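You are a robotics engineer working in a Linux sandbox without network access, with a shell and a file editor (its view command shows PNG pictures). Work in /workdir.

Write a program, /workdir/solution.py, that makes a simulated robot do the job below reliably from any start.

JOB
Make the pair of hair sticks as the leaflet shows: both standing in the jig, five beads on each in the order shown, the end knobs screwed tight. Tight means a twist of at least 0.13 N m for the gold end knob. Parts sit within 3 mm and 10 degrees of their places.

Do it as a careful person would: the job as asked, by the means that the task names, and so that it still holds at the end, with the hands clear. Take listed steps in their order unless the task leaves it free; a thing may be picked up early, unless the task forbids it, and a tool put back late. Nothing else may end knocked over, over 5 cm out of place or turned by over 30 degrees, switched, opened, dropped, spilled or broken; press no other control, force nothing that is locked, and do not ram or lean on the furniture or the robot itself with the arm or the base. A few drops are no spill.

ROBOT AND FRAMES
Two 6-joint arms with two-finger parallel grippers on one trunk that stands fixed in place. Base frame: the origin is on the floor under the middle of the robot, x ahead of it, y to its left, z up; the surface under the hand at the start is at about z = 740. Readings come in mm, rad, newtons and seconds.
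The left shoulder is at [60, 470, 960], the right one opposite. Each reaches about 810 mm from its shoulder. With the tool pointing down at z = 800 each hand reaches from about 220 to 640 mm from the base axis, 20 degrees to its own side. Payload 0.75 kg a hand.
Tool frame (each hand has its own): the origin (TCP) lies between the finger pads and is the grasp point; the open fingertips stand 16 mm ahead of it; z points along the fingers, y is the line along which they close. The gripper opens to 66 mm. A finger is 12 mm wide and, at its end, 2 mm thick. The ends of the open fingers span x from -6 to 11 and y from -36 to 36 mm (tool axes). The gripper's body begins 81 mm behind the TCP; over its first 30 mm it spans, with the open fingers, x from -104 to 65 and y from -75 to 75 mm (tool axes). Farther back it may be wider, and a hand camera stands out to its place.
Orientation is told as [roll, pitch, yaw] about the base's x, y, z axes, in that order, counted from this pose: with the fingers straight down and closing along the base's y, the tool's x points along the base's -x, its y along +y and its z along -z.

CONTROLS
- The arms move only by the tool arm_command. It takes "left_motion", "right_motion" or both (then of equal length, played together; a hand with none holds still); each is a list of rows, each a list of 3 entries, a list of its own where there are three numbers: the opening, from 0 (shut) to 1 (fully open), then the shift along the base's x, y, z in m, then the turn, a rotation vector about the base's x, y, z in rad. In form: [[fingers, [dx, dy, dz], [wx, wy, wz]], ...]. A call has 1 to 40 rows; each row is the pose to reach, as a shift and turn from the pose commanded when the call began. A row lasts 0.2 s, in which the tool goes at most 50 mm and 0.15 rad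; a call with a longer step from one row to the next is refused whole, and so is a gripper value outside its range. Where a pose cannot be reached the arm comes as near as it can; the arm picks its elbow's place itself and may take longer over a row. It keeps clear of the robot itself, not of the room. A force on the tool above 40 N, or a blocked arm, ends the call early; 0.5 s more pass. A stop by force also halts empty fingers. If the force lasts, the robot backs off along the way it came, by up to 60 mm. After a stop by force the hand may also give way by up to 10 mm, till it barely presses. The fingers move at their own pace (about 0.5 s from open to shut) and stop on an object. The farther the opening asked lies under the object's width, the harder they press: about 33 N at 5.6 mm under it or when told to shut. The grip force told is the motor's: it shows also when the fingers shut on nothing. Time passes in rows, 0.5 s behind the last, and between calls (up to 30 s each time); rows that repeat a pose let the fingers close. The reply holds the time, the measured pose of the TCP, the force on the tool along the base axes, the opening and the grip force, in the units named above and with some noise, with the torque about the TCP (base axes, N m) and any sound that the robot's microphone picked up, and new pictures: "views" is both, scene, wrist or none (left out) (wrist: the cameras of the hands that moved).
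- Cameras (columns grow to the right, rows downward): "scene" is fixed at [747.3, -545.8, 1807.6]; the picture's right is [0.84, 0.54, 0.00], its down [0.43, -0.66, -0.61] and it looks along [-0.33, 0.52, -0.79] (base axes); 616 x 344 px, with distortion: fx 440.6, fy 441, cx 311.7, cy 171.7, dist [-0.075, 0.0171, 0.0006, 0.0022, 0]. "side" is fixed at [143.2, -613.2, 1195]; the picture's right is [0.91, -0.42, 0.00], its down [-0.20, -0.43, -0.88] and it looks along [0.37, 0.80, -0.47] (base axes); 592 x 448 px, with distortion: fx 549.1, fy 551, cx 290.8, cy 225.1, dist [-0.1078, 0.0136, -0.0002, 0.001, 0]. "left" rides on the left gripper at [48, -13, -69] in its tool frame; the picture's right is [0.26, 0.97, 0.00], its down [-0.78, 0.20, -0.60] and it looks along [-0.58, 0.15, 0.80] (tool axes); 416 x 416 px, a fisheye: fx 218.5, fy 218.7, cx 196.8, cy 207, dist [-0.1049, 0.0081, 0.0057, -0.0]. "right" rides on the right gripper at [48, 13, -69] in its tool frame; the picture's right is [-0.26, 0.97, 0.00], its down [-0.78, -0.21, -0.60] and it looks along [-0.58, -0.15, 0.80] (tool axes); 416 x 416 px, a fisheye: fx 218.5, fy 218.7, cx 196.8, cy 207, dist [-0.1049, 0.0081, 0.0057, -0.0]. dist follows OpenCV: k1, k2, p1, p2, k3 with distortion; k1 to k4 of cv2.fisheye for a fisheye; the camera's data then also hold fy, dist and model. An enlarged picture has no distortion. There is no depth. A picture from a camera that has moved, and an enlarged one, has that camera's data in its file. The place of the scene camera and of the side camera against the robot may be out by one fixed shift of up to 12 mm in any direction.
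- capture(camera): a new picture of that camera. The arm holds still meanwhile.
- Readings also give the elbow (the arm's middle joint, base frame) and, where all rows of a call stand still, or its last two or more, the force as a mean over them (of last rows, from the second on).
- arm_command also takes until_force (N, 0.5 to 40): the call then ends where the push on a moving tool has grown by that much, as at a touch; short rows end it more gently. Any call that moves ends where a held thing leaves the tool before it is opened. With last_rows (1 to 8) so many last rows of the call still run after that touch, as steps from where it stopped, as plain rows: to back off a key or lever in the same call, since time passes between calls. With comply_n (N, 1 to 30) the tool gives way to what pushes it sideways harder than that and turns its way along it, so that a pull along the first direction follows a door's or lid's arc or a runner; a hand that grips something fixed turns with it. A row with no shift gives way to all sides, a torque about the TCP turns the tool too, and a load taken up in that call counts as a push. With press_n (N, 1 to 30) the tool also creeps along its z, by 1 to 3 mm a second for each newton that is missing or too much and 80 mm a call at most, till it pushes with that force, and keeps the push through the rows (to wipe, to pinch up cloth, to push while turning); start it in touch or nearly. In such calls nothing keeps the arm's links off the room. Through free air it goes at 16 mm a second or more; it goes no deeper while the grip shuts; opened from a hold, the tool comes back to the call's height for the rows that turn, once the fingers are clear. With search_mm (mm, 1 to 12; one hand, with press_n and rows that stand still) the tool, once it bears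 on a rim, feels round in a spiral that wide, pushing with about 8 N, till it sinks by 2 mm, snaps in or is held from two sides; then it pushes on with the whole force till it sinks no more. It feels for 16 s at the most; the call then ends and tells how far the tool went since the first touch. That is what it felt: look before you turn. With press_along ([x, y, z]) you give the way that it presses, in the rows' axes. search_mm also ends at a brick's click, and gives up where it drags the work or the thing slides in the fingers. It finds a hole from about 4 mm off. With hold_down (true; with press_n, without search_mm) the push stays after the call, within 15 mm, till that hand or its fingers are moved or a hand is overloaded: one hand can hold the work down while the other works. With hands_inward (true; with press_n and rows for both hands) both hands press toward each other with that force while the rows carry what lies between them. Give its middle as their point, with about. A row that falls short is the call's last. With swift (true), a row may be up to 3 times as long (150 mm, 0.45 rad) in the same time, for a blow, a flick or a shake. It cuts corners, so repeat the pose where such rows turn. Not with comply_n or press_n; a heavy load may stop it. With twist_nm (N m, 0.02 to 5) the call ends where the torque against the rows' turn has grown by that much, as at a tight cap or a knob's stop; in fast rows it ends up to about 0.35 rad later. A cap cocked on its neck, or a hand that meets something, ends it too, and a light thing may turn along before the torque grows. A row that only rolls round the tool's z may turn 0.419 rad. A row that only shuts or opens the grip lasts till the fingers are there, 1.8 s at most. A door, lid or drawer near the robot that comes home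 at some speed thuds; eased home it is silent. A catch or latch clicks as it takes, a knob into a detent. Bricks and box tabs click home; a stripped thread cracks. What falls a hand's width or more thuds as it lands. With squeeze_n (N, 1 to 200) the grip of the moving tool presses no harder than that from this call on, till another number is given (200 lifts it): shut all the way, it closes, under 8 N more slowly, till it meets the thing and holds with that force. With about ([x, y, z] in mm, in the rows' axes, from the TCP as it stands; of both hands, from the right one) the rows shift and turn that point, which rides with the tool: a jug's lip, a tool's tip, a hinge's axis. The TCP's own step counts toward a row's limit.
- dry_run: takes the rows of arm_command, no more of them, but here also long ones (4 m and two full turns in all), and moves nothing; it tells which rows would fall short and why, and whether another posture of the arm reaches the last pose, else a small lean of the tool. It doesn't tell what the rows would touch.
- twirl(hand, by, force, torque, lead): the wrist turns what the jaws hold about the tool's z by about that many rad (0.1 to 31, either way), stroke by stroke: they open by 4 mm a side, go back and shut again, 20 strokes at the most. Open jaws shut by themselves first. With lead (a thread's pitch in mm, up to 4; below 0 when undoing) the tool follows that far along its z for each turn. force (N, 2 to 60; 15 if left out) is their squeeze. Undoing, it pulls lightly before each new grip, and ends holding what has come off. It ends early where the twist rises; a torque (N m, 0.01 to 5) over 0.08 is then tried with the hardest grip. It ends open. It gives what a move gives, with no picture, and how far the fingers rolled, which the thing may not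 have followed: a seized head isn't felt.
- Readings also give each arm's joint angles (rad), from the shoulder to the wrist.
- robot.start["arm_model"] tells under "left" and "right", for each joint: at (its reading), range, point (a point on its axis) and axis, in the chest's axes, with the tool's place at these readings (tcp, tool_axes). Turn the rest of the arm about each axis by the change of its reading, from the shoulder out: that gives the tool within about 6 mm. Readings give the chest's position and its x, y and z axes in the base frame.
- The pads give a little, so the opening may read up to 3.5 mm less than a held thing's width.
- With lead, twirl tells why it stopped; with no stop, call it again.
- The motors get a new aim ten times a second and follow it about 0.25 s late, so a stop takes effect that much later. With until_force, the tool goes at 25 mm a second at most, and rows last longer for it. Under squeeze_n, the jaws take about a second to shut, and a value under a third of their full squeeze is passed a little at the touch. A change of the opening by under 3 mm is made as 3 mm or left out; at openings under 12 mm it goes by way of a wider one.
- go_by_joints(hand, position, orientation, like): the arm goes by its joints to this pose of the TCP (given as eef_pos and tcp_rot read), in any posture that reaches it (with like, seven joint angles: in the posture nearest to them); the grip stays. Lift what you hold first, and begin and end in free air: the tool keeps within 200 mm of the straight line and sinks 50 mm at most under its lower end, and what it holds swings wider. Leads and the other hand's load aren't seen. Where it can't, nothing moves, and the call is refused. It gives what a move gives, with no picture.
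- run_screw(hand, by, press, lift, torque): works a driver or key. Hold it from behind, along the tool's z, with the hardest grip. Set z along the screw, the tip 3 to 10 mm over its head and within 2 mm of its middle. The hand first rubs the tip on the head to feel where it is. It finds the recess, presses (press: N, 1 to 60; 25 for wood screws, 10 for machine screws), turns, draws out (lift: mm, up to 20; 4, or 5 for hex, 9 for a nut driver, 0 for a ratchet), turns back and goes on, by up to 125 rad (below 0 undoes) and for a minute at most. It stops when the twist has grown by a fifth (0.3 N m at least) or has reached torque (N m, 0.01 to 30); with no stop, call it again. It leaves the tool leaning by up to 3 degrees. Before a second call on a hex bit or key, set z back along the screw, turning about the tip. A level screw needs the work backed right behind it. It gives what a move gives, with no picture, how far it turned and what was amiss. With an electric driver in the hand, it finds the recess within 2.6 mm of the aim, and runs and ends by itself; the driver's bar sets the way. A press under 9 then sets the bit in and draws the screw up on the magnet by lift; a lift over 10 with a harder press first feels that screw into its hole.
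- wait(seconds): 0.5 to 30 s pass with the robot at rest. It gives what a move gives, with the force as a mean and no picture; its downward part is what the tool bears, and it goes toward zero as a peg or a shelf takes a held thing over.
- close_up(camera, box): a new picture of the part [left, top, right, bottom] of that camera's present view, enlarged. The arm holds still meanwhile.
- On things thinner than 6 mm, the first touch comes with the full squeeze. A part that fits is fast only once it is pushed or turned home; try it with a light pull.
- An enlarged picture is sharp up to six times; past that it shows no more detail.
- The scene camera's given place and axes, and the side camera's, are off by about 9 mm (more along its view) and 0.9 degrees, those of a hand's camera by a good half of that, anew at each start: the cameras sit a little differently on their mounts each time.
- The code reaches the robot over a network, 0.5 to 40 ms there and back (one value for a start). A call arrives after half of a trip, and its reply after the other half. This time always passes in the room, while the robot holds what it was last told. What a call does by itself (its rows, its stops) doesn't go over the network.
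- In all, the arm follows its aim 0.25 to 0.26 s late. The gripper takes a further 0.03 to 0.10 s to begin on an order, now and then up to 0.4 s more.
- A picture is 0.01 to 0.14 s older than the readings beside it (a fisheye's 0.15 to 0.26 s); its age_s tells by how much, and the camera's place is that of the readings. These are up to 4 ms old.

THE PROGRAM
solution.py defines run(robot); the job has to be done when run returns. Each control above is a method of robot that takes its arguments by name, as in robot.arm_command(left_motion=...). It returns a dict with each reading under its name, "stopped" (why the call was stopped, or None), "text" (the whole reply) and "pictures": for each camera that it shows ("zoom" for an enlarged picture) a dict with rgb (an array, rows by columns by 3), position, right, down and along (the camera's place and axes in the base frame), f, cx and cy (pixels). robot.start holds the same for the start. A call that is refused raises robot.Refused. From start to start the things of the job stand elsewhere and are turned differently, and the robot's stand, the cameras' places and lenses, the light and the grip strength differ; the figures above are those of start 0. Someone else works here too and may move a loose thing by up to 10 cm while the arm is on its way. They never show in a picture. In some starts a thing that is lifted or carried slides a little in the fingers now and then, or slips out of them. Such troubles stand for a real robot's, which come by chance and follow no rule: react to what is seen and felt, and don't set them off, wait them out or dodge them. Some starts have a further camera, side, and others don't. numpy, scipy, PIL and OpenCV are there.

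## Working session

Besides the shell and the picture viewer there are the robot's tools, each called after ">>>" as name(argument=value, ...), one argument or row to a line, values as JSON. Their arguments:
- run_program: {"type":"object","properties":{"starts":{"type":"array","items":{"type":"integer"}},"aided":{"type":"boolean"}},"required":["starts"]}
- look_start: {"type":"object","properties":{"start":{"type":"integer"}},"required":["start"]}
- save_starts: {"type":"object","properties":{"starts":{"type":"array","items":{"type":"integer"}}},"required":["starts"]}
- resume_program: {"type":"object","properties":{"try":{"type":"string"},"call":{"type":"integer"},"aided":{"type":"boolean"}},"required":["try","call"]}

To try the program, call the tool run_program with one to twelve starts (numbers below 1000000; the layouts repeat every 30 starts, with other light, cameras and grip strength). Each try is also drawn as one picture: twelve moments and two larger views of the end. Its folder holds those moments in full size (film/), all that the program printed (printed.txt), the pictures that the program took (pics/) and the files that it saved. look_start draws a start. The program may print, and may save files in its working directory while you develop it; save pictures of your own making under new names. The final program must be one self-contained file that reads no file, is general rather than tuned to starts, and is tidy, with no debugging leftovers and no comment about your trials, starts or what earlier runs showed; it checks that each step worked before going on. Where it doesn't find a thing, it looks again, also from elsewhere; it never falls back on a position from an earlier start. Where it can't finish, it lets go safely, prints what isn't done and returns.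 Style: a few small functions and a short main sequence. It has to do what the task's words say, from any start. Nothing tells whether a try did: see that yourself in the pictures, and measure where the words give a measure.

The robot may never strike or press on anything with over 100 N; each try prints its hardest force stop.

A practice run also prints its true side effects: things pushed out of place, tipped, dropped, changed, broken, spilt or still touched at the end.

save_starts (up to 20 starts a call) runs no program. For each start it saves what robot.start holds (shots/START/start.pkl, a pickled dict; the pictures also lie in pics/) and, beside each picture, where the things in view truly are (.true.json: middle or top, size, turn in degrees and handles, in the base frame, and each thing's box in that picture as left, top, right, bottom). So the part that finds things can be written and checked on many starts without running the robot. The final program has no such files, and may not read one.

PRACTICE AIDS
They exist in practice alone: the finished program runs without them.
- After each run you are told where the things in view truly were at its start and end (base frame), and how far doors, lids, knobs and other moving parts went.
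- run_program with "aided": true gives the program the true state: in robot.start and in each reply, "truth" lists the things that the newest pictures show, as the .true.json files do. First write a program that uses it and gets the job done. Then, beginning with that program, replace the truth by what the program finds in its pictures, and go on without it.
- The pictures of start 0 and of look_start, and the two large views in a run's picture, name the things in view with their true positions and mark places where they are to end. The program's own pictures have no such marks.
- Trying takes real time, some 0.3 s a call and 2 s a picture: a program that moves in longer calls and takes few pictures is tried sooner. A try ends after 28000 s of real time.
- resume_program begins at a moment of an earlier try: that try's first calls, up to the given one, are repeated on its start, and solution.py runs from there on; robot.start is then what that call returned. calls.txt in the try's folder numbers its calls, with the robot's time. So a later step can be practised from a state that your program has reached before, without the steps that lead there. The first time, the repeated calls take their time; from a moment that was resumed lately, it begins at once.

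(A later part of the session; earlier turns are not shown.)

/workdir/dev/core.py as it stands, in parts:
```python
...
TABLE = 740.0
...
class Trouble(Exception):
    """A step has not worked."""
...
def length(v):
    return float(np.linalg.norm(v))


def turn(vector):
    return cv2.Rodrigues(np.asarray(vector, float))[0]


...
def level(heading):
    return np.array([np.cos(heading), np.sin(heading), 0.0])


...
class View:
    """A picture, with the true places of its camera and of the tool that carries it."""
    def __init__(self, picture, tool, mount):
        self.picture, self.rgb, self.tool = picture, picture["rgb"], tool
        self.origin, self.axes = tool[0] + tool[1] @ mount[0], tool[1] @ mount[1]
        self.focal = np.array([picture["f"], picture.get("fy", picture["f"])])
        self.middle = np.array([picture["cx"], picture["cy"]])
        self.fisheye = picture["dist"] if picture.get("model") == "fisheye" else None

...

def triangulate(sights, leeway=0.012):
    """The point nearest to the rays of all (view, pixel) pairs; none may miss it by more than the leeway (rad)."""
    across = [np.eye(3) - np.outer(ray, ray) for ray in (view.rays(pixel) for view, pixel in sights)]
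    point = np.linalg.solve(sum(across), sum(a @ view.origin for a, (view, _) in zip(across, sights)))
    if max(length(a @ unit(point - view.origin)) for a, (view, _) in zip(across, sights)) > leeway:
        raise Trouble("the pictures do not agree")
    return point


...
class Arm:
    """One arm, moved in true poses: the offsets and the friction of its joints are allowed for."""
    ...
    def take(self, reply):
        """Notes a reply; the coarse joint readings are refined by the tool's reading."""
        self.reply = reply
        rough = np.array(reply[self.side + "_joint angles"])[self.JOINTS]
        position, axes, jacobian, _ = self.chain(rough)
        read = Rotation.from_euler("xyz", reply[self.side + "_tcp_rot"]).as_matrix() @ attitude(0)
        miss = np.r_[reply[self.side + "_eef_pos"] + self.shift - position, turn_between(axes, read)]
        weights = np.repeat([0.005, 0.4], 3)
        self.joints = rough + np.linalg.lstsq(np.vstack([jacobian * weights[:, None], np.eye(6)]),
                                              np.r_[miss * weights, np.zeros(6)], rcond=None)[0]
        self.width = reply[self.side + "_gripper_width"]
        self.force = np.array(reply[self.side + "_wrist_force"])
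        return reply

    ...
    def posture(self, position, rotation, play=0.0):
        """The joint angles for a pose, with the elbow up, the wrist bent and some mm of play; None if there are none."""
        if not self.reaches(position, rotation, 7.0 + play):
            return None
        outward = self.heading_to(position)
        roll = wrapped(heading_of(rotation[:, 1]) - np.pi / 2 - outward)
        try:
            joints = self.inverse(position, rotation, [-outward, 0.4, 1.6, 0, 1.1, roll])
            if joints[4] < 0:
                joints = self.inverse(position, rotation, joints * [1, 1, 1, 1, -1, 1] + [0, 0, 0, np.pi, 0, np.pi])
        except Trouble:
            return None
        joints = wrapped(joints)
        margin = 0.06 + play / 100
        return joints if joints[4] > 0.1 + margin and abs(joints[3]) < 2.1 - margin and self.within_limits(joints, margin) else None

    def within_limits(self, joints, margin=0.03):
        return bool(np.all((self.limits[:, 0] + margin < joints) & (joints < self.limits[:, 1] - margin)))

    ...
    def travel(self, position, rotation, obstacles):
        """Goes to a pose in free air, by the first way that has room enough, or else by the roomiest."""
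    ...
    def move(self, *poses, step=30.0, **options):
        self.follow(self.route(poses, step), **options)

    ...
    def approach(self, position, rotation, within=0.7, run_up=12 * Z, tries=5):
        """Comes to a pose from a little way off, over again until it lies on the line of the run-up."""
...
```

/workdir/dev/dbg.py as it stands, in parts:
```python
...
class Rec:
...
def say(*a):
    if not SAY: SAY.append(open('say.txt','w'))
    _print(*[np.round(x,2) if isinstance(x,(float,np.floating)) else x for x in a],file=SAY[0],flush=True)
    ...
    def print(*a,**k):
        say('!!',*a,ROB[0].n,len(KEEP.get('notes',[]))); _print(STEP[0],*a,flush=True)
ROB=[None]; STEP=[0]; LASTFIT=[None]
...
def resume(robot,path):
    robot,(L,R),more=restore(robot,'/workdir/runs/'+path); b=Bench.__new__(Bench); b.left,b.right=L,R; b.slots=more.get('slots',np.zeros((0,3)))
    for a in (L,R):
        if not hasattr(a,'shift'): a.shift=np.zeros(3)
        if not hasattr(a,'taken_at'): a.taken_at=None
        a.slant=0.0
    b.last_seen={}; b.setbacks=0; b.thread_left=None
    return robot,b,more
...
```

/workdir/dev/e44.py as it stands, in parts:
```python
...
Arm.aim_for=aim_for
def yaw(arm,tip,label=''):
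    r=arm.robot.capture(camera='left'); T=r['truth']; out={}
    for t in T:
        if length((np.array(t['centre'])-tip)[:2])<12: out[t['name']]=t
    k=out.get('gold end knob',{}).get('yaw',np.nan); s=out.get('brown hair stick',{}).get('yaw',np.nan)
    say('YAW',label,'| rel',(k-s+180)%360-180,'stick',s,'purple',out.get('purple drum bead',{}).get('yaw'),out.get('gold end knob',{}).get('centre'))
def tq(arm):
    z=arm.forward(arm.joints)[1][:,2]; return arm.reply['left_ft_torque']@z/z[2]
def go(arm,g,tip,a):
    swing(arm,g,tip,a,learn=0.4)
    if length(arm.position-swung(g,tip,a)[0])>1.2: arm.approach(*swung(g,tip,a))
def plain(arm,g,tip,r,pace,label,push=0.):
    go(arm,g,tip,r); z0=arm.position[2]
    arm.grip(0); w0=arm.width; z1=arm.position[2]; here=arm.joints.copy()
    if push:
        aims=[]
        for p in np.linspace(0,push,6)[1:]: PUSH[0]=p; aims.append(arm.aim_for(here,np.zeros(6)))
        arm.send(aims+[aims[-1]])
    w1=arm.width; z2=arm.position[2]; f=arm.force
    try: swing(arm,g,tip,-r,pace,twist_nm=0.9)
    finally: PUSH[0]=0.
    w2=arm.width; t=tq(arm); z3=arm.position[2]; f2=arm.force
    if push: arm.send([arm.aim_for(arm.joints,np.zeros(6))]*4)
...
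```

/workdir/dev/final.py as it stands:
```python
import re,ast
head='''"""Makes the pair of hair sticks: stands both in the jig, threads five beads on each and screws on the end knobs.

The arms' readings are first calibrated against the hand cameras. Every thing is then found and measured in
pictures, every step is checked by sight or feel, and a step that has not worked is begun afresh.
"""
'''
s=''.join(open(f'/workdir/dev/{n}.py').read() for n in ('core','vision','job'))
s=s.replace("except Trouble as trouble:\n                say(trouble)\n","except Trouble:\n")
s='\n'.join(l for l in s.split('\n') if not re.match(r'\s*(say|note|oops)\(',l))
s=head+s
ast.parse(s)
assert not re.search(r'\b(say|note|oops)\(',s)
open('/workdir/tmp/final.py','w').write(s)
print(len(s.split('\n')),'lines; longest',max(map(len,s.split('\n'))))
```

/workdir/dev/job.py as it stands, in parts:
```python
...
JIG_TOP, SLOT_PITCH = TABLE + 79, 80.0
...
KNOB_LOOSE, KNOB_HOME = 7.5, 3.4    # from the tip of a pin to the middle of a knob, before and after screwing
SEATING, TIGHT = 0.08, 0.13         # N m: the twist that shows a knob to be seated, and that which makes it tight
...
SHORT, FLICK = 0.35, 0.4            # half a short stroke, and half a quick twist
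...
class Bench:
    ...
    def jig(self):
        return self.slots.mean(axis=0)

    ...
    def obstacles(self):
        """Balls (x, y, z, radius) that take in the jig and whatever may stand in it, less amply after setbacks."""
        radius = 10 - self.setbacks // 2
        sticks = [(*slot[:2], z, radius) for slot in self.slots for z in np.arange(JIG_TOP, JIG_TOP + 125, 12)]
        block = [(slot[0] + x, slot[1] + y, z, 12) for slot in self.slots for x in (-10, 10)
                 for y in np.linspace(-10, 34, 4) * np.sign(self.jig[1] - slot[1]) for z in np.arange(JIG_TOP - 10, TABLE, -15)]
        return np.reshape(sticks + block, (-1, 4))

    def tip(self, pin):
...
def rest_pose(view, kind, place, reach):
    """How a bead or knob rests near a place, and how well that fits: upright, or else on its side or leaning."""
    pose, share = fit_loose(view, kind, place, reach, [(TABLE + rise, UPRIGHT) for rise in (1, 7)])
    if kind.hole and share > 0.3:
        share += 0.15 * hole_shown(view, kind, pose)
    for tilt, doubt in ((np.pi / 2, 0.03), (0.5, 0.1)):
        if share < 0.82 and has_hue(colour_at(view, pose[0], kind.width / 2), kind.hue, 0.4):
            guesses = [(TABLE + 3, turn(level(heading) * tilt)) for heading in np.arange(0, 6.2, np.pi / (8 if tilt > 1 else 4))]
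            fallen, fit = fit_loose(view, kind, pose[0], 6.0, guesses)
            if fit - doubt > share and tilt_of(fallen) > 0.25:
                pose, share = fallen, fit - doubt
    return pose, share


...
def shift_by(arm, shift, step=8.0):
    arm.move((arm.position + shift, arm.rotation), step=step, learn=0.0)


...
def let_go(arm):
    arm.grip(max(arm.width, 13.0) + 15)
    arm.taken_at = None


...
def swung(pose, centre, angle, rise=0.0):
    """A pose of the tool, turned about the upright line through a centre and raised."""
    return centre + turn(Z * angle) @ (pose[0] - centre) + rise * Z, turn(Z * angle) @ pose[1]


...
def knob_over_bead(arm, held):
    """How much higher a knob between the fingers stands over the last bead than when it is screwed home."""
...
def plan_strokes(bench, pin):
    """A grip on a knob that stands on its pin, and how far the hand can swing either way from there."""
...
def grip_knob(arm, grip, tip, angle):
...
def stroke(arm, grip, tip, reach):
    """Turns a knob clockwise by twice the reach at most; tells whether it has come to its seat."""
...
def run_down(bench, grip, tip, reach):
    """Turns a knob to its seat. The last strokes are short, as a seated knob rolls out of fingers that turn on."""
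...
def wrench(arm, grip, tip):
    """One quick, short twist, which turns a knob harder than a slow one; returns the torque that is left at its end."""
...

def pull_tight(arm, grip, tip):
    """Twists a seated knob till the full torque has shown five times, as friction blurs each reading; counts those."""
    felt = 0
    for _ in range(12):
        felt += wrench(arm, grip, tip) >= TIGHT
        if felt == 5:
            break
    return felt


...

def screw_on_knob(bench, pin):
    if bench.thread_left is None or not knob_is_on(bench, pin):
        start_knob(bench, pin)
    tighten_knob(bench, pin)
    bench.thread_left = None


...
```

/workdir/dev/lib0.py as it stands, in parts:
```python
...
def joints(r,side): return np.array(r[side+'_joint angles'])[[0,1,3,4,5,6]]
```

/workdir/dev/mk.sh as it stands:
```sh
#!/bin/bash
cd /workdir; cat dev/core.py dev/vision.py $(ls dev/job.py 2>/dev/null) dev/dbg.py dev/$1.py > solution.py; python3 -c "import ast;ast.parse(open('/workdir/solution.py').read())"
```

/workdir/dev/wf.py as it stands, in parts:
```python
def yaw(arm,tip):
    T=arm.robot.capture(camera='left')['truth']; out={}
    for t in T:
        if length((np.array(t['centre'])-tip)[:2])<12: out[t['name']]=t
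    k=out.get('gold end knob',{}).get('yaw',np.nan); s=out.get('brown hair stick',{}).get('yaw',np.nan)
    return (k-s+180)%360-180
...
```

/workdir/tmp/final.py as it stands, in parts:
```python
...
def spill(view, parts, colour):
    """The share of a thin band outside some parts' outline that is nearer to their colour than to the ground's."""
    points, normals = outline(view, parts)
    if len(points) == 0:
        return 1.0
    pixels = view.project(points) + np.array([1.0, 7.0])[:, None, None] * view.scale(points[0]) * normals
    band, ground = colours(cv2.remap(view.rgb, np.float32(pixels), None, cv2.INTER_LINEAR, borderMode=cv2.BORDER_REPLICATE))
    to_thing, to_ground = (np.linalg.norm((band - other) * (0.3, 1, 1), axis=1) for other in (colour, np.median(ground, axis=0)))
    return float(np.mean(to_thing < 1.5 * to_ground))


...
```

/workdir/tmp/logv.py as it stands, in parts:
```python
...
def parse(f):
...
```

```bash
cd /workdir; python3 - <<'EOF'
s=open('dev/job.py').read()
a=s.index('def pull_tight(arm'); b=s.index('def screw_on_knob')
s=s[:a]+'''def rise_of_knob(arm, grip, tip, angle):
    """How far a knob on its pin is from being home, as seen from one side."""
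    grip_knob(arm, grip, tip, angle)
    rise = knob_over_bead(arm, ((tip + KNOB_HOME * Z - grip[0]) @ grip[1], grip[1].T))
    let_go(arm)
    return rise


def tighten_knob(bench, pin):
    """Screws a knob home and tight. A last stroke twists its stick against the slot's walls, which stands it upright."""
    arm, tip = bench.left, bench.tip(pin)
    grip, reach = plan_strokes(bench, pin)
    arm.opening = 30.0
    arm.travel(grip[0] + 35 * Z, grip[1], bench.obstacles)
    arm.approach(*grip)
    run_down(bench, grip, tip, reach)
    twist = max(wrench(arm, grip, tip) for _ in range(12))
    rise = min(rise_of_knob(arm, grip, tip, way * min(reach, 0.8)) for way in (1, -1))
    stroke(arm, grip, tip, SHORT / 2)
    shift_by(arm, 35 * Z)
    if rise > 1.5:
        raise Trouble("the end knob is not screwed home")
    if twist < TIGHT:
        print("The end knob is seated, but the fingers slipped on it before they felt the full twist.")


'''+s[b:]
open('dev/job.py','w').write(s)
open('dev/e45.py','w').write('''def yaw(arm,tip,label=''):
    r=arm.robot.capture(camera='left'); T=r['truth']; out={}
    for t in T:
        if length((np.array(t['centre'])-tip)[:2])<12: out[t['name']]=t
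    say('YAW',label,'stick',out.get('brown hair stick',{}).get('yaw',np.nan),[(n[:4],t['centre'][:2]) for n,t in out.items()])
def slow(arm,grip,tip,r):
    grip_knob(arm,grip,tip,r)
    arm.move(*(swung(grip,tip,a) for a in np.linspace(r,-r,int(2*r/0.04)+1)[1:]),learn=0.,twist_nm=0.6); let_go(arm)
def main(robot):
    robot,bench,_=resume(robot,'064_start170/ck_15.pkl'); ROB[0]=robot
    for pin in (1,0):
        arm=bench.left; tip=bench.tip(pin)
        grip,reach=plan_strokes(bench,pin); arm.opening=30.; say('PIN',pin)
        arm.travel(grip[0]+35*Z,grip[1],bench.obstacles); arm.approach(*grip); yaw(arm,tip,'start')
        for k in range(8):
            for way in (1,-1): grip_knob(arm,grip,tip,way*0.8); let_go(arm)
            yaw(arm,tip,'  grips')
            if k%2: stroke(arm,grip,tip,SHORT/2)
            else: slow(arm,grip,tip,0.12)
            arm.robot.wait(seconds=8); yaw(arm,tip,'stroke ' if k%2 else 'slow   ')
        shift_by(arm,40*Z)
''')
EOF
dev/mk.sh e45
```

```text
(no output)
```

>>> resume_program(
  try="064_start170",
  call=971,
  aided=true,
)

```text
start 170: the program ran to its end; ended at 2930 s after 244 calls; force stops 0; side effects: none; picture: runs/074_start170/film.png
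truly, at the start (base frame, mm): brown hair stick middle [388.0, 402.0, 764.0], turned 0.0 degrees; gold spacer bead middle [424.0, -48.0, 748.0], turned -87.0 degrees; pink barrel bead middle [369.0, 41.0, 751.0], turned -87.0 degrees; white pearl bead middle [476.0, -91.0, 752.0], turned -87.0 degrees; teal faceted bead middle [421.0, -2.0, 751.0], turned -87.0 degrees; purple drum bead middle [376.0, -97.0, 749.0], turned -87.0 degrees; brown hair stick middle [436.0, 402.0, 764.0], turned 0.0 degrees; gold spacer bead middle [468.0, 47.0, 748.0], turned -87.0 degrees; pink barrel bead middle [426.0, -94.0, 751.0], turned -87.0 degrees; white pearl bead middle [371.0, -5.0, 752.0], turned -87.0 degrees; teal faceted bead middle [374.0, -51.0, 751.0], turned -87.0 degrees; purple drum bead middle [471.0, 1.0, 749.0], turned -87.0 degrees; gold end knob middle [548.0, 424.0, 757.0], turned -87.0 degrees; gold end knob middle [542.0, 367.0, 757.0], turned 139.0 degrees; orange barrel bead middle [419.0, 44.0, 751.0], turned -87.0 degrees; bead tray middle [422.0, -25.0, 744.0], turned -87.0 degrees
truly, at the end (base frame, mm): brown hair stick middle [472.0, 220.0, 841.0], turned 86.0 degrees; gold spacer bead middle [472.0, 220.0, 871.0], turned -72.0 degrees; pink barrel bead middle [472.0, 220.0, 883.0], turned -108.0 degrees; white pearl bead middle [472.0, 140.0, 898.0], turned -103.0 degrees; teal faceted bead middle [472.0, 140.0, 913.0], turned -119.0 degrees; purple drum bead middle [472.0, 140.0, 925.0], turned -129.0 degrees; brown hair stick middle [472.0, 140.0, 841.0], turned 86.0 degrees; gold spacer bead middle [472.0, 140.0, 871.0], turned 164.0 degrees; pink barrel bead middle [472.0, 140.0, 883.0], turned -118.0 degrees; white pearl bead middle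 [472.0, 220.0, 898.0], turned -105.0 degrees; teal faceted bead middle [472.0, 221.0, 913.0], turned -109.0 degrees; purple drum bead middle [472.0, 220.0, 925.0], turned -141.0 degrees; gold end knob middle [472.0, 140.0, 941.0], turned 132.0 degrees; gold end knob middle [472.0, 221.0, 941.0], turned 158.0 degrees; leaflet middle [665.0, 68.0, 873.0], turned -86.0 degrees; orange barrel bead middle [419.0, 44.0, 751.0], turned -87.0 degrees
```

```bash
cd /workdir; grep -v '^grip' runs/074_start170/say.txt | cut -c1-220; cat runs/074_start170/printed.txt
```

```text
PIN 1
YAW start stick 90.0 [('brow', [472.0, 220.0]), ('gold', [473.0, 220.0]), ('pink', [473.0, 220.0]), ('whit', [473.0, 220.0]), ('teal', [473.0, 220.0]), ('purp', [473.0, 220.0]), ('gold', [472.0, 220.0])]
YAW   grips stick 90.0 [('brow', [472.0, 220.0]), ('gold', [472.0, 220.0]), ('pink', [473.0, 220.0]), ('whit', [473.0, 220.0]), ('teal', [473.0, 220.0]), ('purp', [473.0, 220.0]), ('gold', [472.0, 220.0])]
YAW slow    stick 86.0 [('brow', [472.0, 220.0]), ('gold', [472.0, 221.0]), ('pink', [472.0, 221.0]), ('whit', [472.0, 221.0]), ('teal', [472.0, 221.0]), ('purp', [472.0, 220.0]), ('gold', [472.0, 220.0])]
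YAW   grips stick 90.0 [('brow', [472.0, 220.0]), ('gold', [472.0, 220.0]), ('pink', [472.0, 220.0]), ('whit', [472.0, 220.0]), ('teal', [472.0, 220.0]), ('purp', [472.0, 219.0]), ('gold', [472.0, 220.0])]
stroke 0.17 -0.02 True 15.0
YAW stroke  stick 86.0 [('brow', [472.0, 220.0]), ('gold', [472.0, 221.0]), ('pink', [472.0, 221.0]), ('whit', [472.0, 221.0]), ('teal', [472.0, 221.0]), ('purp', [472.0, 221.0]), ('gold', [472.0, 221.0])]
YAW   grips stick 90.0 [('brow', [472.0, 220.0]), ('gold', [472.0, 220.0]), ('pink', [472.0, 220.0]), ('whit', [472.0, 220.0]), ('teal', [472.0, 220.0]), ('purp', [473.0, 220.0]), ('gold', [472.0, 220.0])]
YAW slow    stick 90.0 [('brow', [472.0, 220.0]), ('gold', [472.0, 221.0]), ('pink', [472.0, 221.0]), ('whit', [472.0, 221.0]), ('teal', [472.0, 221.0]), ('purp', [472.0, 221.0]), ('gold', [472.0, 220.0])]
YAW   grips stick 90.0 [('brow', [472.0, 220.0]), ('gold', [473.0, 220.0]), ('pink', [473.0, 220.0]), ('whit', [473.0, 220.0]), ('teal', [473.0, 220.0]), ('purp', [473.0, 220.0]), ('gold', [472.0, 220.0])]
stroke 0.17 -0.16 True 15.0
YAW stroke  stick 86.0 [('brow', [472.0, 220.0]), ('gold', [472.0, 221.0]), ('pink', [472.0, 221.0]), ('whit', [472.0, 221.0]), ('teal', [472.0, 221.0]), ('purp', [472.0, 220.0]), ('gold', [472.0, 220.0])]
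YAW   grips stick 90.0 [('brow', [472.0, 220.0]), ('gold', [473.0, 220.0]), ('pink', [473.0, 220.0]), ('whit', [473.0, 220.0]), ('teal', [473.0, 220.0]), ('purp', [473.0, 219.0]), ('gold', [472.0, 220.0])]
YAW slow    stick 86.0 [('brow', [472.0, 220.0]), ('gold', [472.0, 221.0]), ('pink', [472.0, 221.0]), ('whit', [472.0, 221.0]), ('teal', [472.0, 221.0]), ('purp', [472.0, 220.0]), ('gold', [472.0, 220.0])]
YAW   grips stick 90.0 [('brow', [472.0, 220.0]), ('gold', [473.0, 220.0]), ('pink', [473.0, 220.0]), ('whit', [473.0, 220.0]), ('teal', [473.0, 220.0]), ('purp', [473.0, 220.0]), ('gold', [473.0, 220.0])]
stroke 0.17 -0.01 True 15.0
YAW stroke  stick 86.0 [('brow', [472.0, 220.0]), ('gold', [472.0, 221.0]), ('pink', [472.0, 221.0]), ('whit', [472.0, 221.0]), ('teal', [472.0, 221.0]), ('purp', [472.0, 221.0]), ('gold', [472.0, 221.0])]
YAW   grips stick 90.0 [('brow', [472.0, 220.0]), ('gold', [472.0, 221.0]), ('pink', [472.0, 221.0]), ('whit', [472.0, 221.0]), ('teal', [472.0, 221.0]), ('purp', [473.0, 220.0]), ('gold', [472.0, 221.0])]
YAW slow    stick 86.0 [('brow', [472.0, 220.0]), ('gold', [472.0, 220.0]), ('pink', [472.0, 220.0]), ('whit', [472.0, 221.0]), ('teal', [472.0, 221.0]), ('purp', [473.0, 220.0]), ('gold', [472.0, 220.0])]
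YAW   grips stick 90.0 [('brow', [472.0, 220.0]), ('gold', [472.0, 220.0]), ('pink', [472.0, 220.0]), ('whit', [472.0, 220.0]), ('teal', [472.0, 220.0]), ('purp', [472.0, 219.0]), ('gold', [472.0, 220.0])]
stroke 0.17 -0.01 True 14.6
YAW stroke  stick 86.0 [('brow', [472.0, 220.0]), ('gold', [472.0, 220.0]), ('pink', [472.0, 220.0]), ('whit', [472.0, 220.0]), ('teal', [472.0, 221.0]), ('purp', [472.0, 220.0]), ('gold', [472.0, 221.0])]
PIN 0
YAW start stick 90.0 [('whit', [474.0, 140.0]), ('teal', [474.0, 140.0]), ('purp', [474.0, 140.0]), ('brow', [473.0, 140.0]), ('gold', [474.0, 140.0]), ('pink', [474.0, 140.0]), ('gold', [474.0, 140.0])]
YAW   grips stick 90.0 [('whit', [473.0, 141.0]), ('teal', [474.0, 141.0]), ('purp', [474.0, 141.0]), ('brow', [473.0, 140.0]), ('gold', [473.0, 141.0]), ('pink', [473.0, 141.0]), ('gold', [473.0, 140.0])]
YAW slow    stick 89.0 [('whit', [472.0, 140.0]), ('teal', [472.0, 140.0]), ('purp', [472.0, 139.0]), ('brow', [472.0, 140.0]), ('gold', [472.0, 140.0]), ('pink', [472.0, 140.0]), ('gold', [472.0, 140.0])]
YAW   grips stick 90.0 [('whit', [474.0, 140.0]), ('teal', [474.0, 140.0]), ('purp', [474.0, 140.0]), ('brow', [473.0, 140.0]), ('gold', [473.0, 140.0]), ('pink', [473.0, 140.0]), ('gold', [473.0, 140.0])]
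stroke 0.17 -0.17 False 14.6
YAW stroke  stick 86.0 [('whit', [472.0, 140.0]), ('teal', [472.0, 140.0]), ('purp', [472.0, 140.0]), ('brow', [472.0, 140.0]), ('gold', [472.0, 140.0]), ('pink', [472.0, 140.0]), ('gold', [472.0, 140.0])]
YAW   grips stick 89.0 [('whit', [472.0, 140.0]), ('teal', [473.0, 140.0]), ('purp', [474.0, 140.0]), ('brow', [472.0, 140.0]), ('gold', [472.0, 140.0]), ('pink', [472.0, 140.0]), ('gold', [473.0, 140.0])]
YAW slow    stick 90.0 [('whit', [474.0, 139.0]), ('teal', [475.0, 139.0]), ('purp', [475.0, 139.0]), ('brow', [473.0, 140.0]), ('gold', [474.0, 139.0]), ('pink', [474.0, 139.0]), ('gold', [474.0, 139.0])]
YAW   grips stick 90.0 [('whit', [474.0, 141.0]), ('teal', [474.0, 141.0]), ('purp', [473.0, 140.0]), ('brow', [473.0, 140.0]), ('gold', [473.0, 141.0]), ('pink', [473.0, 141.0]), ('gold', [474.0, 140.0])]
stroke 0.17 -0.17 False 14.6
YAW stroke  stick 86.0 [('whit', [472.0, 141.0]), ('teal', [472.0, 141.0]), ('purp', [471.0, 140.0]), ('brow', [472.0, 140.0]), ('gold', [472.0, 141.0]), ('pink', [472.0, 141.0]), ('gold', [472.0, 140.0])]
YAW   grips stick 89.0 [('whit', [472.0, 140.0]), ('teal', [473.0, 140.0]), ('purp', [473.0, 140.0]), ('brow', [472.0, 140.0]), ('gold', [472.0, 140.0]), ('pink', [472.0, 140.0]), ('gold', [474.0, 141.0])]
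YAW slow    stick 86.0 [('whit', [472.0, 140.0]), ('teal', [472.0, 140.0]), ('purp', [472.0, 140.0]), ('brow', [472.0, 140.0]), ('gold', [472.0, 140.0]), ('pink', [472.0, 140.0]), ('gold', [472.0, 140.0])]
YAW   grips stick 88.0 [('whit', [473.0, 140.0]), ('teal', [474.0, 140.0]), ('purp', [474.0, 140.0]), ('brow', [472.0, 140.0]), ('gold', [473.0, 140.0]), ('pink', [473.0, 140.0]), ('gold', [473.0, 140.0])]
stroke 0.17 -0.17 False 14.6
YAW stroke  stick 86.0 [('whit', [472.0, 140.0]), ('teal', [472.0, 140.0]), ('purp', [472.0, 140.0]), ('brow', [472.0, 140.0]), ('gold', [472.0, 140.0]), ('pink', [472.0, 140.0]), ('gold', [472.0, 140.0])]
YAW   grips stick 89.0 [('whit', [474.0, 140.0]), ('teal', [474.0, 140.0]), ('purp', [473.0, 141.0]), ('brow', [473.0, 140.0]), ('gold', [474.0, 140.0]), ('pink', [474.0, 140.0]), ('gold', [474.0, 140.0])]
YAW slow    stick 86.0 [('whit', [473.0, 140.0]), ('teal', [473.0, 140.0]), ('purp', [472.0, 141.0]), ('brow', [472.0, 140.0]), ('gold', [473.0, 140.0]), ('pink', [473.0, 140.0]), ('gold', [472.0, 140.0])]
YAW   grips stick 89.0 [('whit', [473.0, 140.0]), ('teal', [473.0, 140.0]), ('purp', [473.0, 140.0]), ('brow', [473.0, 140.0]), ('gold', [473.0, 140.0]), ('pink', [473.0, 140.0]), ('gold', [474.0, 141.0])]
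stroke 0.17 -0.17 False 14.6
YAW stroke  stick 86.0 [('whit', [472.0, 140.0]), ('teal', [472.0, 140.0]), ('purp', [472.0, 140.0]), ('brow', [472.0, 140.0]), ('gold', [472.0, 140.0]), ('pink', [472.0, 140.0]), ('gold', [472.0, 140.0])]
cpu 2.78
```

```bash
cd /workdir; python3 dev/final.py; python3 - <<'EOF'
import ast,re,collections
s=open('/workdir/tmp/final.py').read(); t=ast.parse(s)
names=collections.Counter(re.findall(r'[A-Za-z_]\w*',re.sub(r'""".*?"""','',s,flags=re.S)))
for n in ast.walk(t):
    if isinstance(n,(ast.FunctionDef,ast.ClassDef)) and names[n.name]<2: print('unused def',n.name)
    if isinstance(n,ast.Attribute) and isinstance(n.ctx,ast.Store):
        if not any(isinstance(m,ast.Attribute) and m.attr==n.attr and isinstance(m.ctx,ast.Load) for m in ast.walk(t)): print('unused attr',n.attr)
for n in t.body:
    if isinstance(n,ast.Assign):
        for m in ast.walk(n.targets[0]):
            if isinstance(m,ast.Name) and names[m.id]<2: print('unused const',m.id)
for f in ast.walk(t):
    if isinstance(f,ast.FunctionDef):
        st={m.id for m in ast.walk(f) if isinstance(m,ast.Name) and isinstance(m.ctx,ast.Store)}|{a.arg for a in f.args.args}
        ld={m.id for m in ast.walk(f) if isinstance(m,ast.Name) and isinstance(m.ctx,ast.Load)}
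        u=st-ld-{'_','self'}
        if u: print('unused local',f.name,u)
        if f.end_lineno-f.lineno>30: print('long',f.name,f.end_lineno-f.lineno)
for i,l in enumerate(s.split('\n')):
    if len(l)>124: print(i+1,len(l),l.strip()[:60])
EOF
grep -n "#" tmp/final.py | grep -v "# ------" | cut -c1-170
```

```text
1631 lines; longest 132
unused def to_tool
unused def from_tool
unused attr force
unused attr angle
long fit_outline 36
301 132 return joints if joints[4] > 0.1 + margin and abs(joints[3])
678 129 to_thing, to_ground = (np.linalg.norm((band - other) * (0.3,
774 128 for y in np.linspace(-10, 34, 4) * np.sign(self.jig[1] - slo
974 129 guesses = [(TABLE + 3, turn(level(heading) * tilt)) for head
15:# Lengths are in mm and angles in rad, in the base frame unless said otherwise.
18:FINGERTIP = 16.0            # from the TCP to the ends of the fingers
20:WRIST_REACH = 601.0         # from the shoulder to the wrist, with the elbow still bent a little
21:FIELD_OF_VIEW = 1.08        # from the axis of a hand camera to the rim of its picture
22:FRICTION = np.array([2.2, 4.0, 7.5, 2.7, 4.0, 3.3]) / 1000   # how far each joint trails its aim
23:SHOULDER_FRICTION, SHOULDER_DROOP = 33e-6, 58e-6             # for each mm that the hand is held out
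24:# Boxes round the fingers (three, which widen with the opening), their rail, the camera, the bracket and the wrist.
30:SHELF = np.array([126.0, 0.0, -112.0])      # from a shoulder to the upper front edge of the shelf that bears the arms
168:        self.offsets = np.zeros(6)      # true joint angles less the readings
169:        self.trim = np.zeros(6)         # shift and turn that the aim needs beyond friction and droop
170:        self.shift = np.zeros(3)        # from the arm's own reckoning to the frame that both arms share
171:        self.slant = 0.0                # how far the hand is turned from its usual heading, to see things anew
714:POINT, GRIP, COLLAR_TOP, PIN_TIP = -120.6, -28.0, 2.5, 73.4     # along a stick, from the middle of its collar
720:SEATED = 45.1               # from a slot to the collar of a stick that stands in it
721:KNOB_LOOSE, KNOB_HOME = 7.5, 3.4    # from the tip of a pin to the middle of a knob, before and after screwing
722:SEATING, TIGHT = 0.08, 0.13         # N m: the twist that shows a knob to be seated, and that which makes it tight
723:RUN_DOWN = 35.5                     # nearly all the turn that a knob's thread takes
724:SHORT, FLICK = 0.35, 0.4            # half a short stroke, and half a quick twist
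726:HOVER = 45.0                # over a grip
727:NEAR_EDGE = 215.0           # nearer to the robot than this, the shelf is in the hand's way
729:SLANTS = 0.0, 0.0, 0.5, -0.5, 1.0, -1.0, 0.25, -0.25     # one for each attempt at a step
760:        self.last_seen = {}         # where each kind of thing was, while it is on its way
761:        self.setbacks = 0           # how often the present step has been begun afresh
762:        self.thread_left = None     # rad that a knob on a pin has still to be turned in long strokes
```

```bash
cd /workdir; python3 - <<'EOF'
s=open('dev/core.py').read()
a=s.index('\n    def to_tool'); b=s.index('\n\ndef triangulate')
s=s[:a]+s[b:]
s=s.replace('''        self.force = np.array(reply[self.side + "_wrist_force"])\n''','')
s=s.replace('''        return joints if joints[4] > 0.1 + margin and abs(joints[3]) < 2.1 - margin and self.within_limits(joints, margin) else None
''','''        wrist_free = joints[4] > 0.1 + margin and abs(joints[3]) < 2.1 - margin
        return joints if wrist_free and self.within_limits(joints, margin) else None
''')
s=s.replace('''self.picture, self.rgb, self.tool = picture, picture["rgb"], tool''','''self.picture, self.rgb = picture, picture["rgb"]''')
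open('dev/core.py','w').write(s)
s=open('dev/vision.py').read()
s=s.replace('''    to_thing, to_ground = (np.linalg.norm((band - other) * (0.3, 1, 1), axis=1) for other in (colour, np.median(ground, axis=0)))
''','''    to_thing, to_ground = (np.linalg.norm((band - other) * (0.3, 1, 1), axis=1)
                           for other in (colour, np.median(ground, axis=0)))
''')
open('dev/vision.py','w').write(s)
s=open('dev/job.py').read()
s=s.replace('''                 for y in np.linspace(-10, 34, 4) * np.sign(self.jig[1] - slot[1]) for z in np.arange(JIG_TOP - 10, TABLE, -15)]
''','''                 for y in np.linspace(-10, 34, 4) * np.sign(self.jig[1] - slot[1])
                 for z in np.arange(JIG_TOP - 10, TABLE, -15)]
''')
s=s.replace('''            guesses = [(TABLE + 3, turn(level(heading) * tilt)) for heading in np.arange(0, 6.2, np.pi / (8 if tilt > 1 else 4))]
''','''            headings = np.arange(0, 6.2, np.pi / (8 if tilt > 1 else 4))
            guesses = [(TABLE + 3, turn(level(heading) * tilt)) for heading in headings]
''')
open('dev/job.py','w').write(s)
s=open('dev/dbg.py').read()
s+='''
Arm.force=property(lambda a: np.array(a.reply[a.side+"_wrist_force"]))
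_vinit=View.__init__
def _vi(s,picture,tool,mount): _vinit(s,picture,tool,mount); s.tool=tool
View.__init__=_vi
View.to_tool=lambda s,p:(p-s.tool[0])@s.tool[1]
'''
open('dev/dbg.py','w').write(s)
EOF
grep -n "\.tool\b" dev/core.py dev/vision.py dev/job.py; python3 dev/final.py; cp tmp/final.py solution.py; python3 - <<'EOF'
import ast,builtins,symtable
s=open('/workdir/solution.py').read()
ns={}; exec(compile(s,'solution.py','exec'),ns)
def walk(t):
    for sy in t.get_symbols():
        if sy.is_global() and sy.is_referenced() and sy.get_name() not in ns and not hasattr(builtins,sy.get_name()): print('undefined',sy.get_name(),t.get_name())
    for c in t.get_children(): walk(c)
walk(symtable.symtable(s,'s','exec')); print('ok')
EOF
sed -n 1,32p solution.py; sed -n 128,150p solution.py; grep -n "force\|open(\|truth\|pickle" solution.py; tail -150 solution.py | head -90
```

```text
1628 lines; longest 124
ok
"""Makes the pair of hair sticks: stands both in the jig, threads five beads on each and screws on the end knobs.

The arms' readings are first calibrated against the hand cameras. Every thing is then found and measured in
pictures, every step is checked by sight or feel, and a step that has not worked is begun afresh.
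"""
import itertools
from collections import namedtuple
from contextlib import suppress

import cv2
import numpy as np
from scipy.optimize import least_squares
from scipy.spatial.transform import Rotation

# Lengths are in mm and angles in rad, in the base frame unless said otherwise.
X, Y, Z = np.eye(3)
TABLE = 740.0
FINGERTIP = 16.0            # from the TCP to the ends of the fingers
FULL_OPENING = 66.0
WRIST_REACH = 601.0         # from the shoulder to the wrist, with the elbow still bent a little
FIELD_OF_VIEW = 1.08        # from the axis of a hand camera to the rim of its picture
FRICTION = np.array([2.2, 4.0, 7.5, 2.7, 4.0, 3.3]) / 1000   # how far each joint trails its aim
SHOULDER_FRICTION, SHOULDER_DROOP = 33e-6, 58e-6             # for each mm that the hand is held out
# Boxes round the fingers (three, which widen with the opening), their rail, the camera, the bracket and the wrist.
HAND = np.array([[(-10, -8, 0), (10, 8, 16)], [(-19, -20, -22), (19, 20, 0)], [(-28, -30, -75), (28, 30, -22)],
                 [(-32, -78, -100), (32, 78, -73)], [(20, -28, -95), (66, 28, -62)],
                 [(-112, -26, -138), (-30, 26, -90)], [(-45, -45, -230), (45, 45, -98)]], float)
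FINGERS = np.array([[-Y, Y]] * 3 + [[0 * Y, 0 * Y]] * 4)
BOX_GRID = np.array(list(itertools.product(np.linspace(0, 1, 5), repeat=3)))[:, None]
SHELF = np.array([126.0, 0.0, -112.0])      # from a shoulder to the upper front edge of the shelf that bears the arms
TRIM_STEP = np.repeat([4.0, 0.02], 3)

        inside = np.all((pixels > margin) & (pixels < np.array(self.rgb.shape[1::-1]) - 1 - margin), axis=-1)
        return inside & (unit(points - self.origin) @ self.axes[:, 2] > np.cos(FIELD_OF_VIEW))

    def at_height(self, pixels, z):
        rays = self.rays(pixels)
        return self.origin + rays * (z - self.origin[2]) / rays[..., 2:]


def triangulate(sights, leeway=0.012):
    """The point nearest to the rays of all (view, pixel) pairs; none may miss it by more than the leeway (rad)."""
    across = [np.eye(3) - np.outer(ray, ray) for ray in (view.rays(pixel) for view, pixel in sights)]
    point = np.linalg.solve(sum(across), sum(a @ view.origin for a, (view, _) in zip(across, sights)))
    if max(length(a @ unit(point - view.origin)) for a, (view, _) in zip(across, sights)) > leeway:
        raise Trouble("the pictures do not agree")
    return point


# ---------------------------------------------------------------- arms

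class Arm:
    """One arm, moved in true poses: the offsets and the friction of its joints are allowed for."""

    JOINTS = [0, 1, 3, 4, 5, 6]
                joints is not None and arm.clearance(joints, 32.0, others) > 10 for joints in postures):
            return grip, reach
    raise Trouble("there is no room to turn the end knob")


def grip_knob(arm, grip, tip, angle):
    swing(arm, grip, tip, angle, learn=0.4)
    miss = arm.position - swung(grip, tip, angle)[0]
    if length(miss) > 2:
        arm.approach(*swung(grip, tip, angle))
    arm.grip(0)
    check_grip(arm, KNOB.width, KNOB.name)


def stroke(arm, grip, tip, reach):
    """Turns a knob clockwise by twice the reach at most; tells whether it has come to its seat."""
    grip_knob(arm, grip, tip, reach)
    swing(arm, grip, tip, -reach, twist_nm=SEATING)
    seated = "torque" in str(arm.reply["stopped"])
    let_go(arm)
    return seated


def run_down(bench, grip, tip, reach):
    """Turns a knob to its seat. The last strokes are short, as a seated knob rolls out of fingers that turn on."""
    while bench.thread_left > -12:
        size = float(np.clip(bench.thread_left / 2, SHORT, reach))
        bench.thread_left -= 2 * size
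        if all(stroke(bench.left, grip, tip, part) for part in (size, SHORT)):
            break
    bench.thread_left = 0.0


def wrench(arm, grip, tip):
    """One quick, short twist, which turns a knob harder than a slow one; returns the torque that is left at its end."""
    grip_knob(arm, grip, tip, FLICK)
    arm.flick(swung(grip, tip, 0.0), swung(grip, tip, -FLICK))
    roll_axis = arm.forward(arm.joints)[1][:, 2]
    twist = arm.reply[arm.side + "_ft_torque"] @ roll_axis / roll_axis[2]
    let_go(arm)
    return twist


def rise_of_knob(arm, grip, tip, angle):
    """How far a knob on its pin is from being home, as seen from one side."""
    grip_knob(arm, grip, tip, angle)
    rise = knob_over_bead(arm, ((tip + KNOB_HOME * Z - grip[0]) @ grip[1], grip[1].T))
    let_go(arm)
    return rise


def tighten_knob(bench, pin):
    """Screws a knob home and tight. A last stroke twists its stick against the slot's walls, which stands it upright."""
    arm, tip = bench.left, bench.tip(pin)
    grip, reach = plan_strokes(bench, pin)
    arm.opening = 30.0
    arm.travel(grip[0] + 35 * Z, grip[1], bench.obstacles)
    arm.approach(*grip)
    run_down(bench, grip, tip, reach)
    twist = max(wrench(arm, grip, tip) for _ in range(12))
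    rise = min(rise_of_knob(arm, grip, tip, way * min(reach, 0.8)) for way in (1, -1))
    stroke(arm, grip, tip, SHORT / 2)
    shift_by(arm, 35 * Z)
    if rise > 1.5:
        raise Trouble("the end knob is not screwed home")
    if twist < TIGHT:
        print("The end knob is seated, but the fingers slipped on it before they felt the full twist.")


def screw_on_knob(bench, pin):
    if bench.thread_left is None or not knob_is_on(bench, pin):
        start_knob(bench, pin)
    tighten_knob(bench, pin)
    bench.thread_left = None


# ---------------------------------------------------------------- the job

def calibrate(bench):
    bench.park(bench.right)
    for arm in (bench.left, bench.right):
        matches = fit_offsets(arm, survey(arm))
        arm.move(stations(arm)[0])
        if matches < 300:
            raise Trouble(f"the {arm.side} camera sees too little to calibrate its arm")


def recover(bench):
    """Draws the hands away from the sticks, and puts back whatever they still hold."""
    for arm in (bench.left, bench.right):
```

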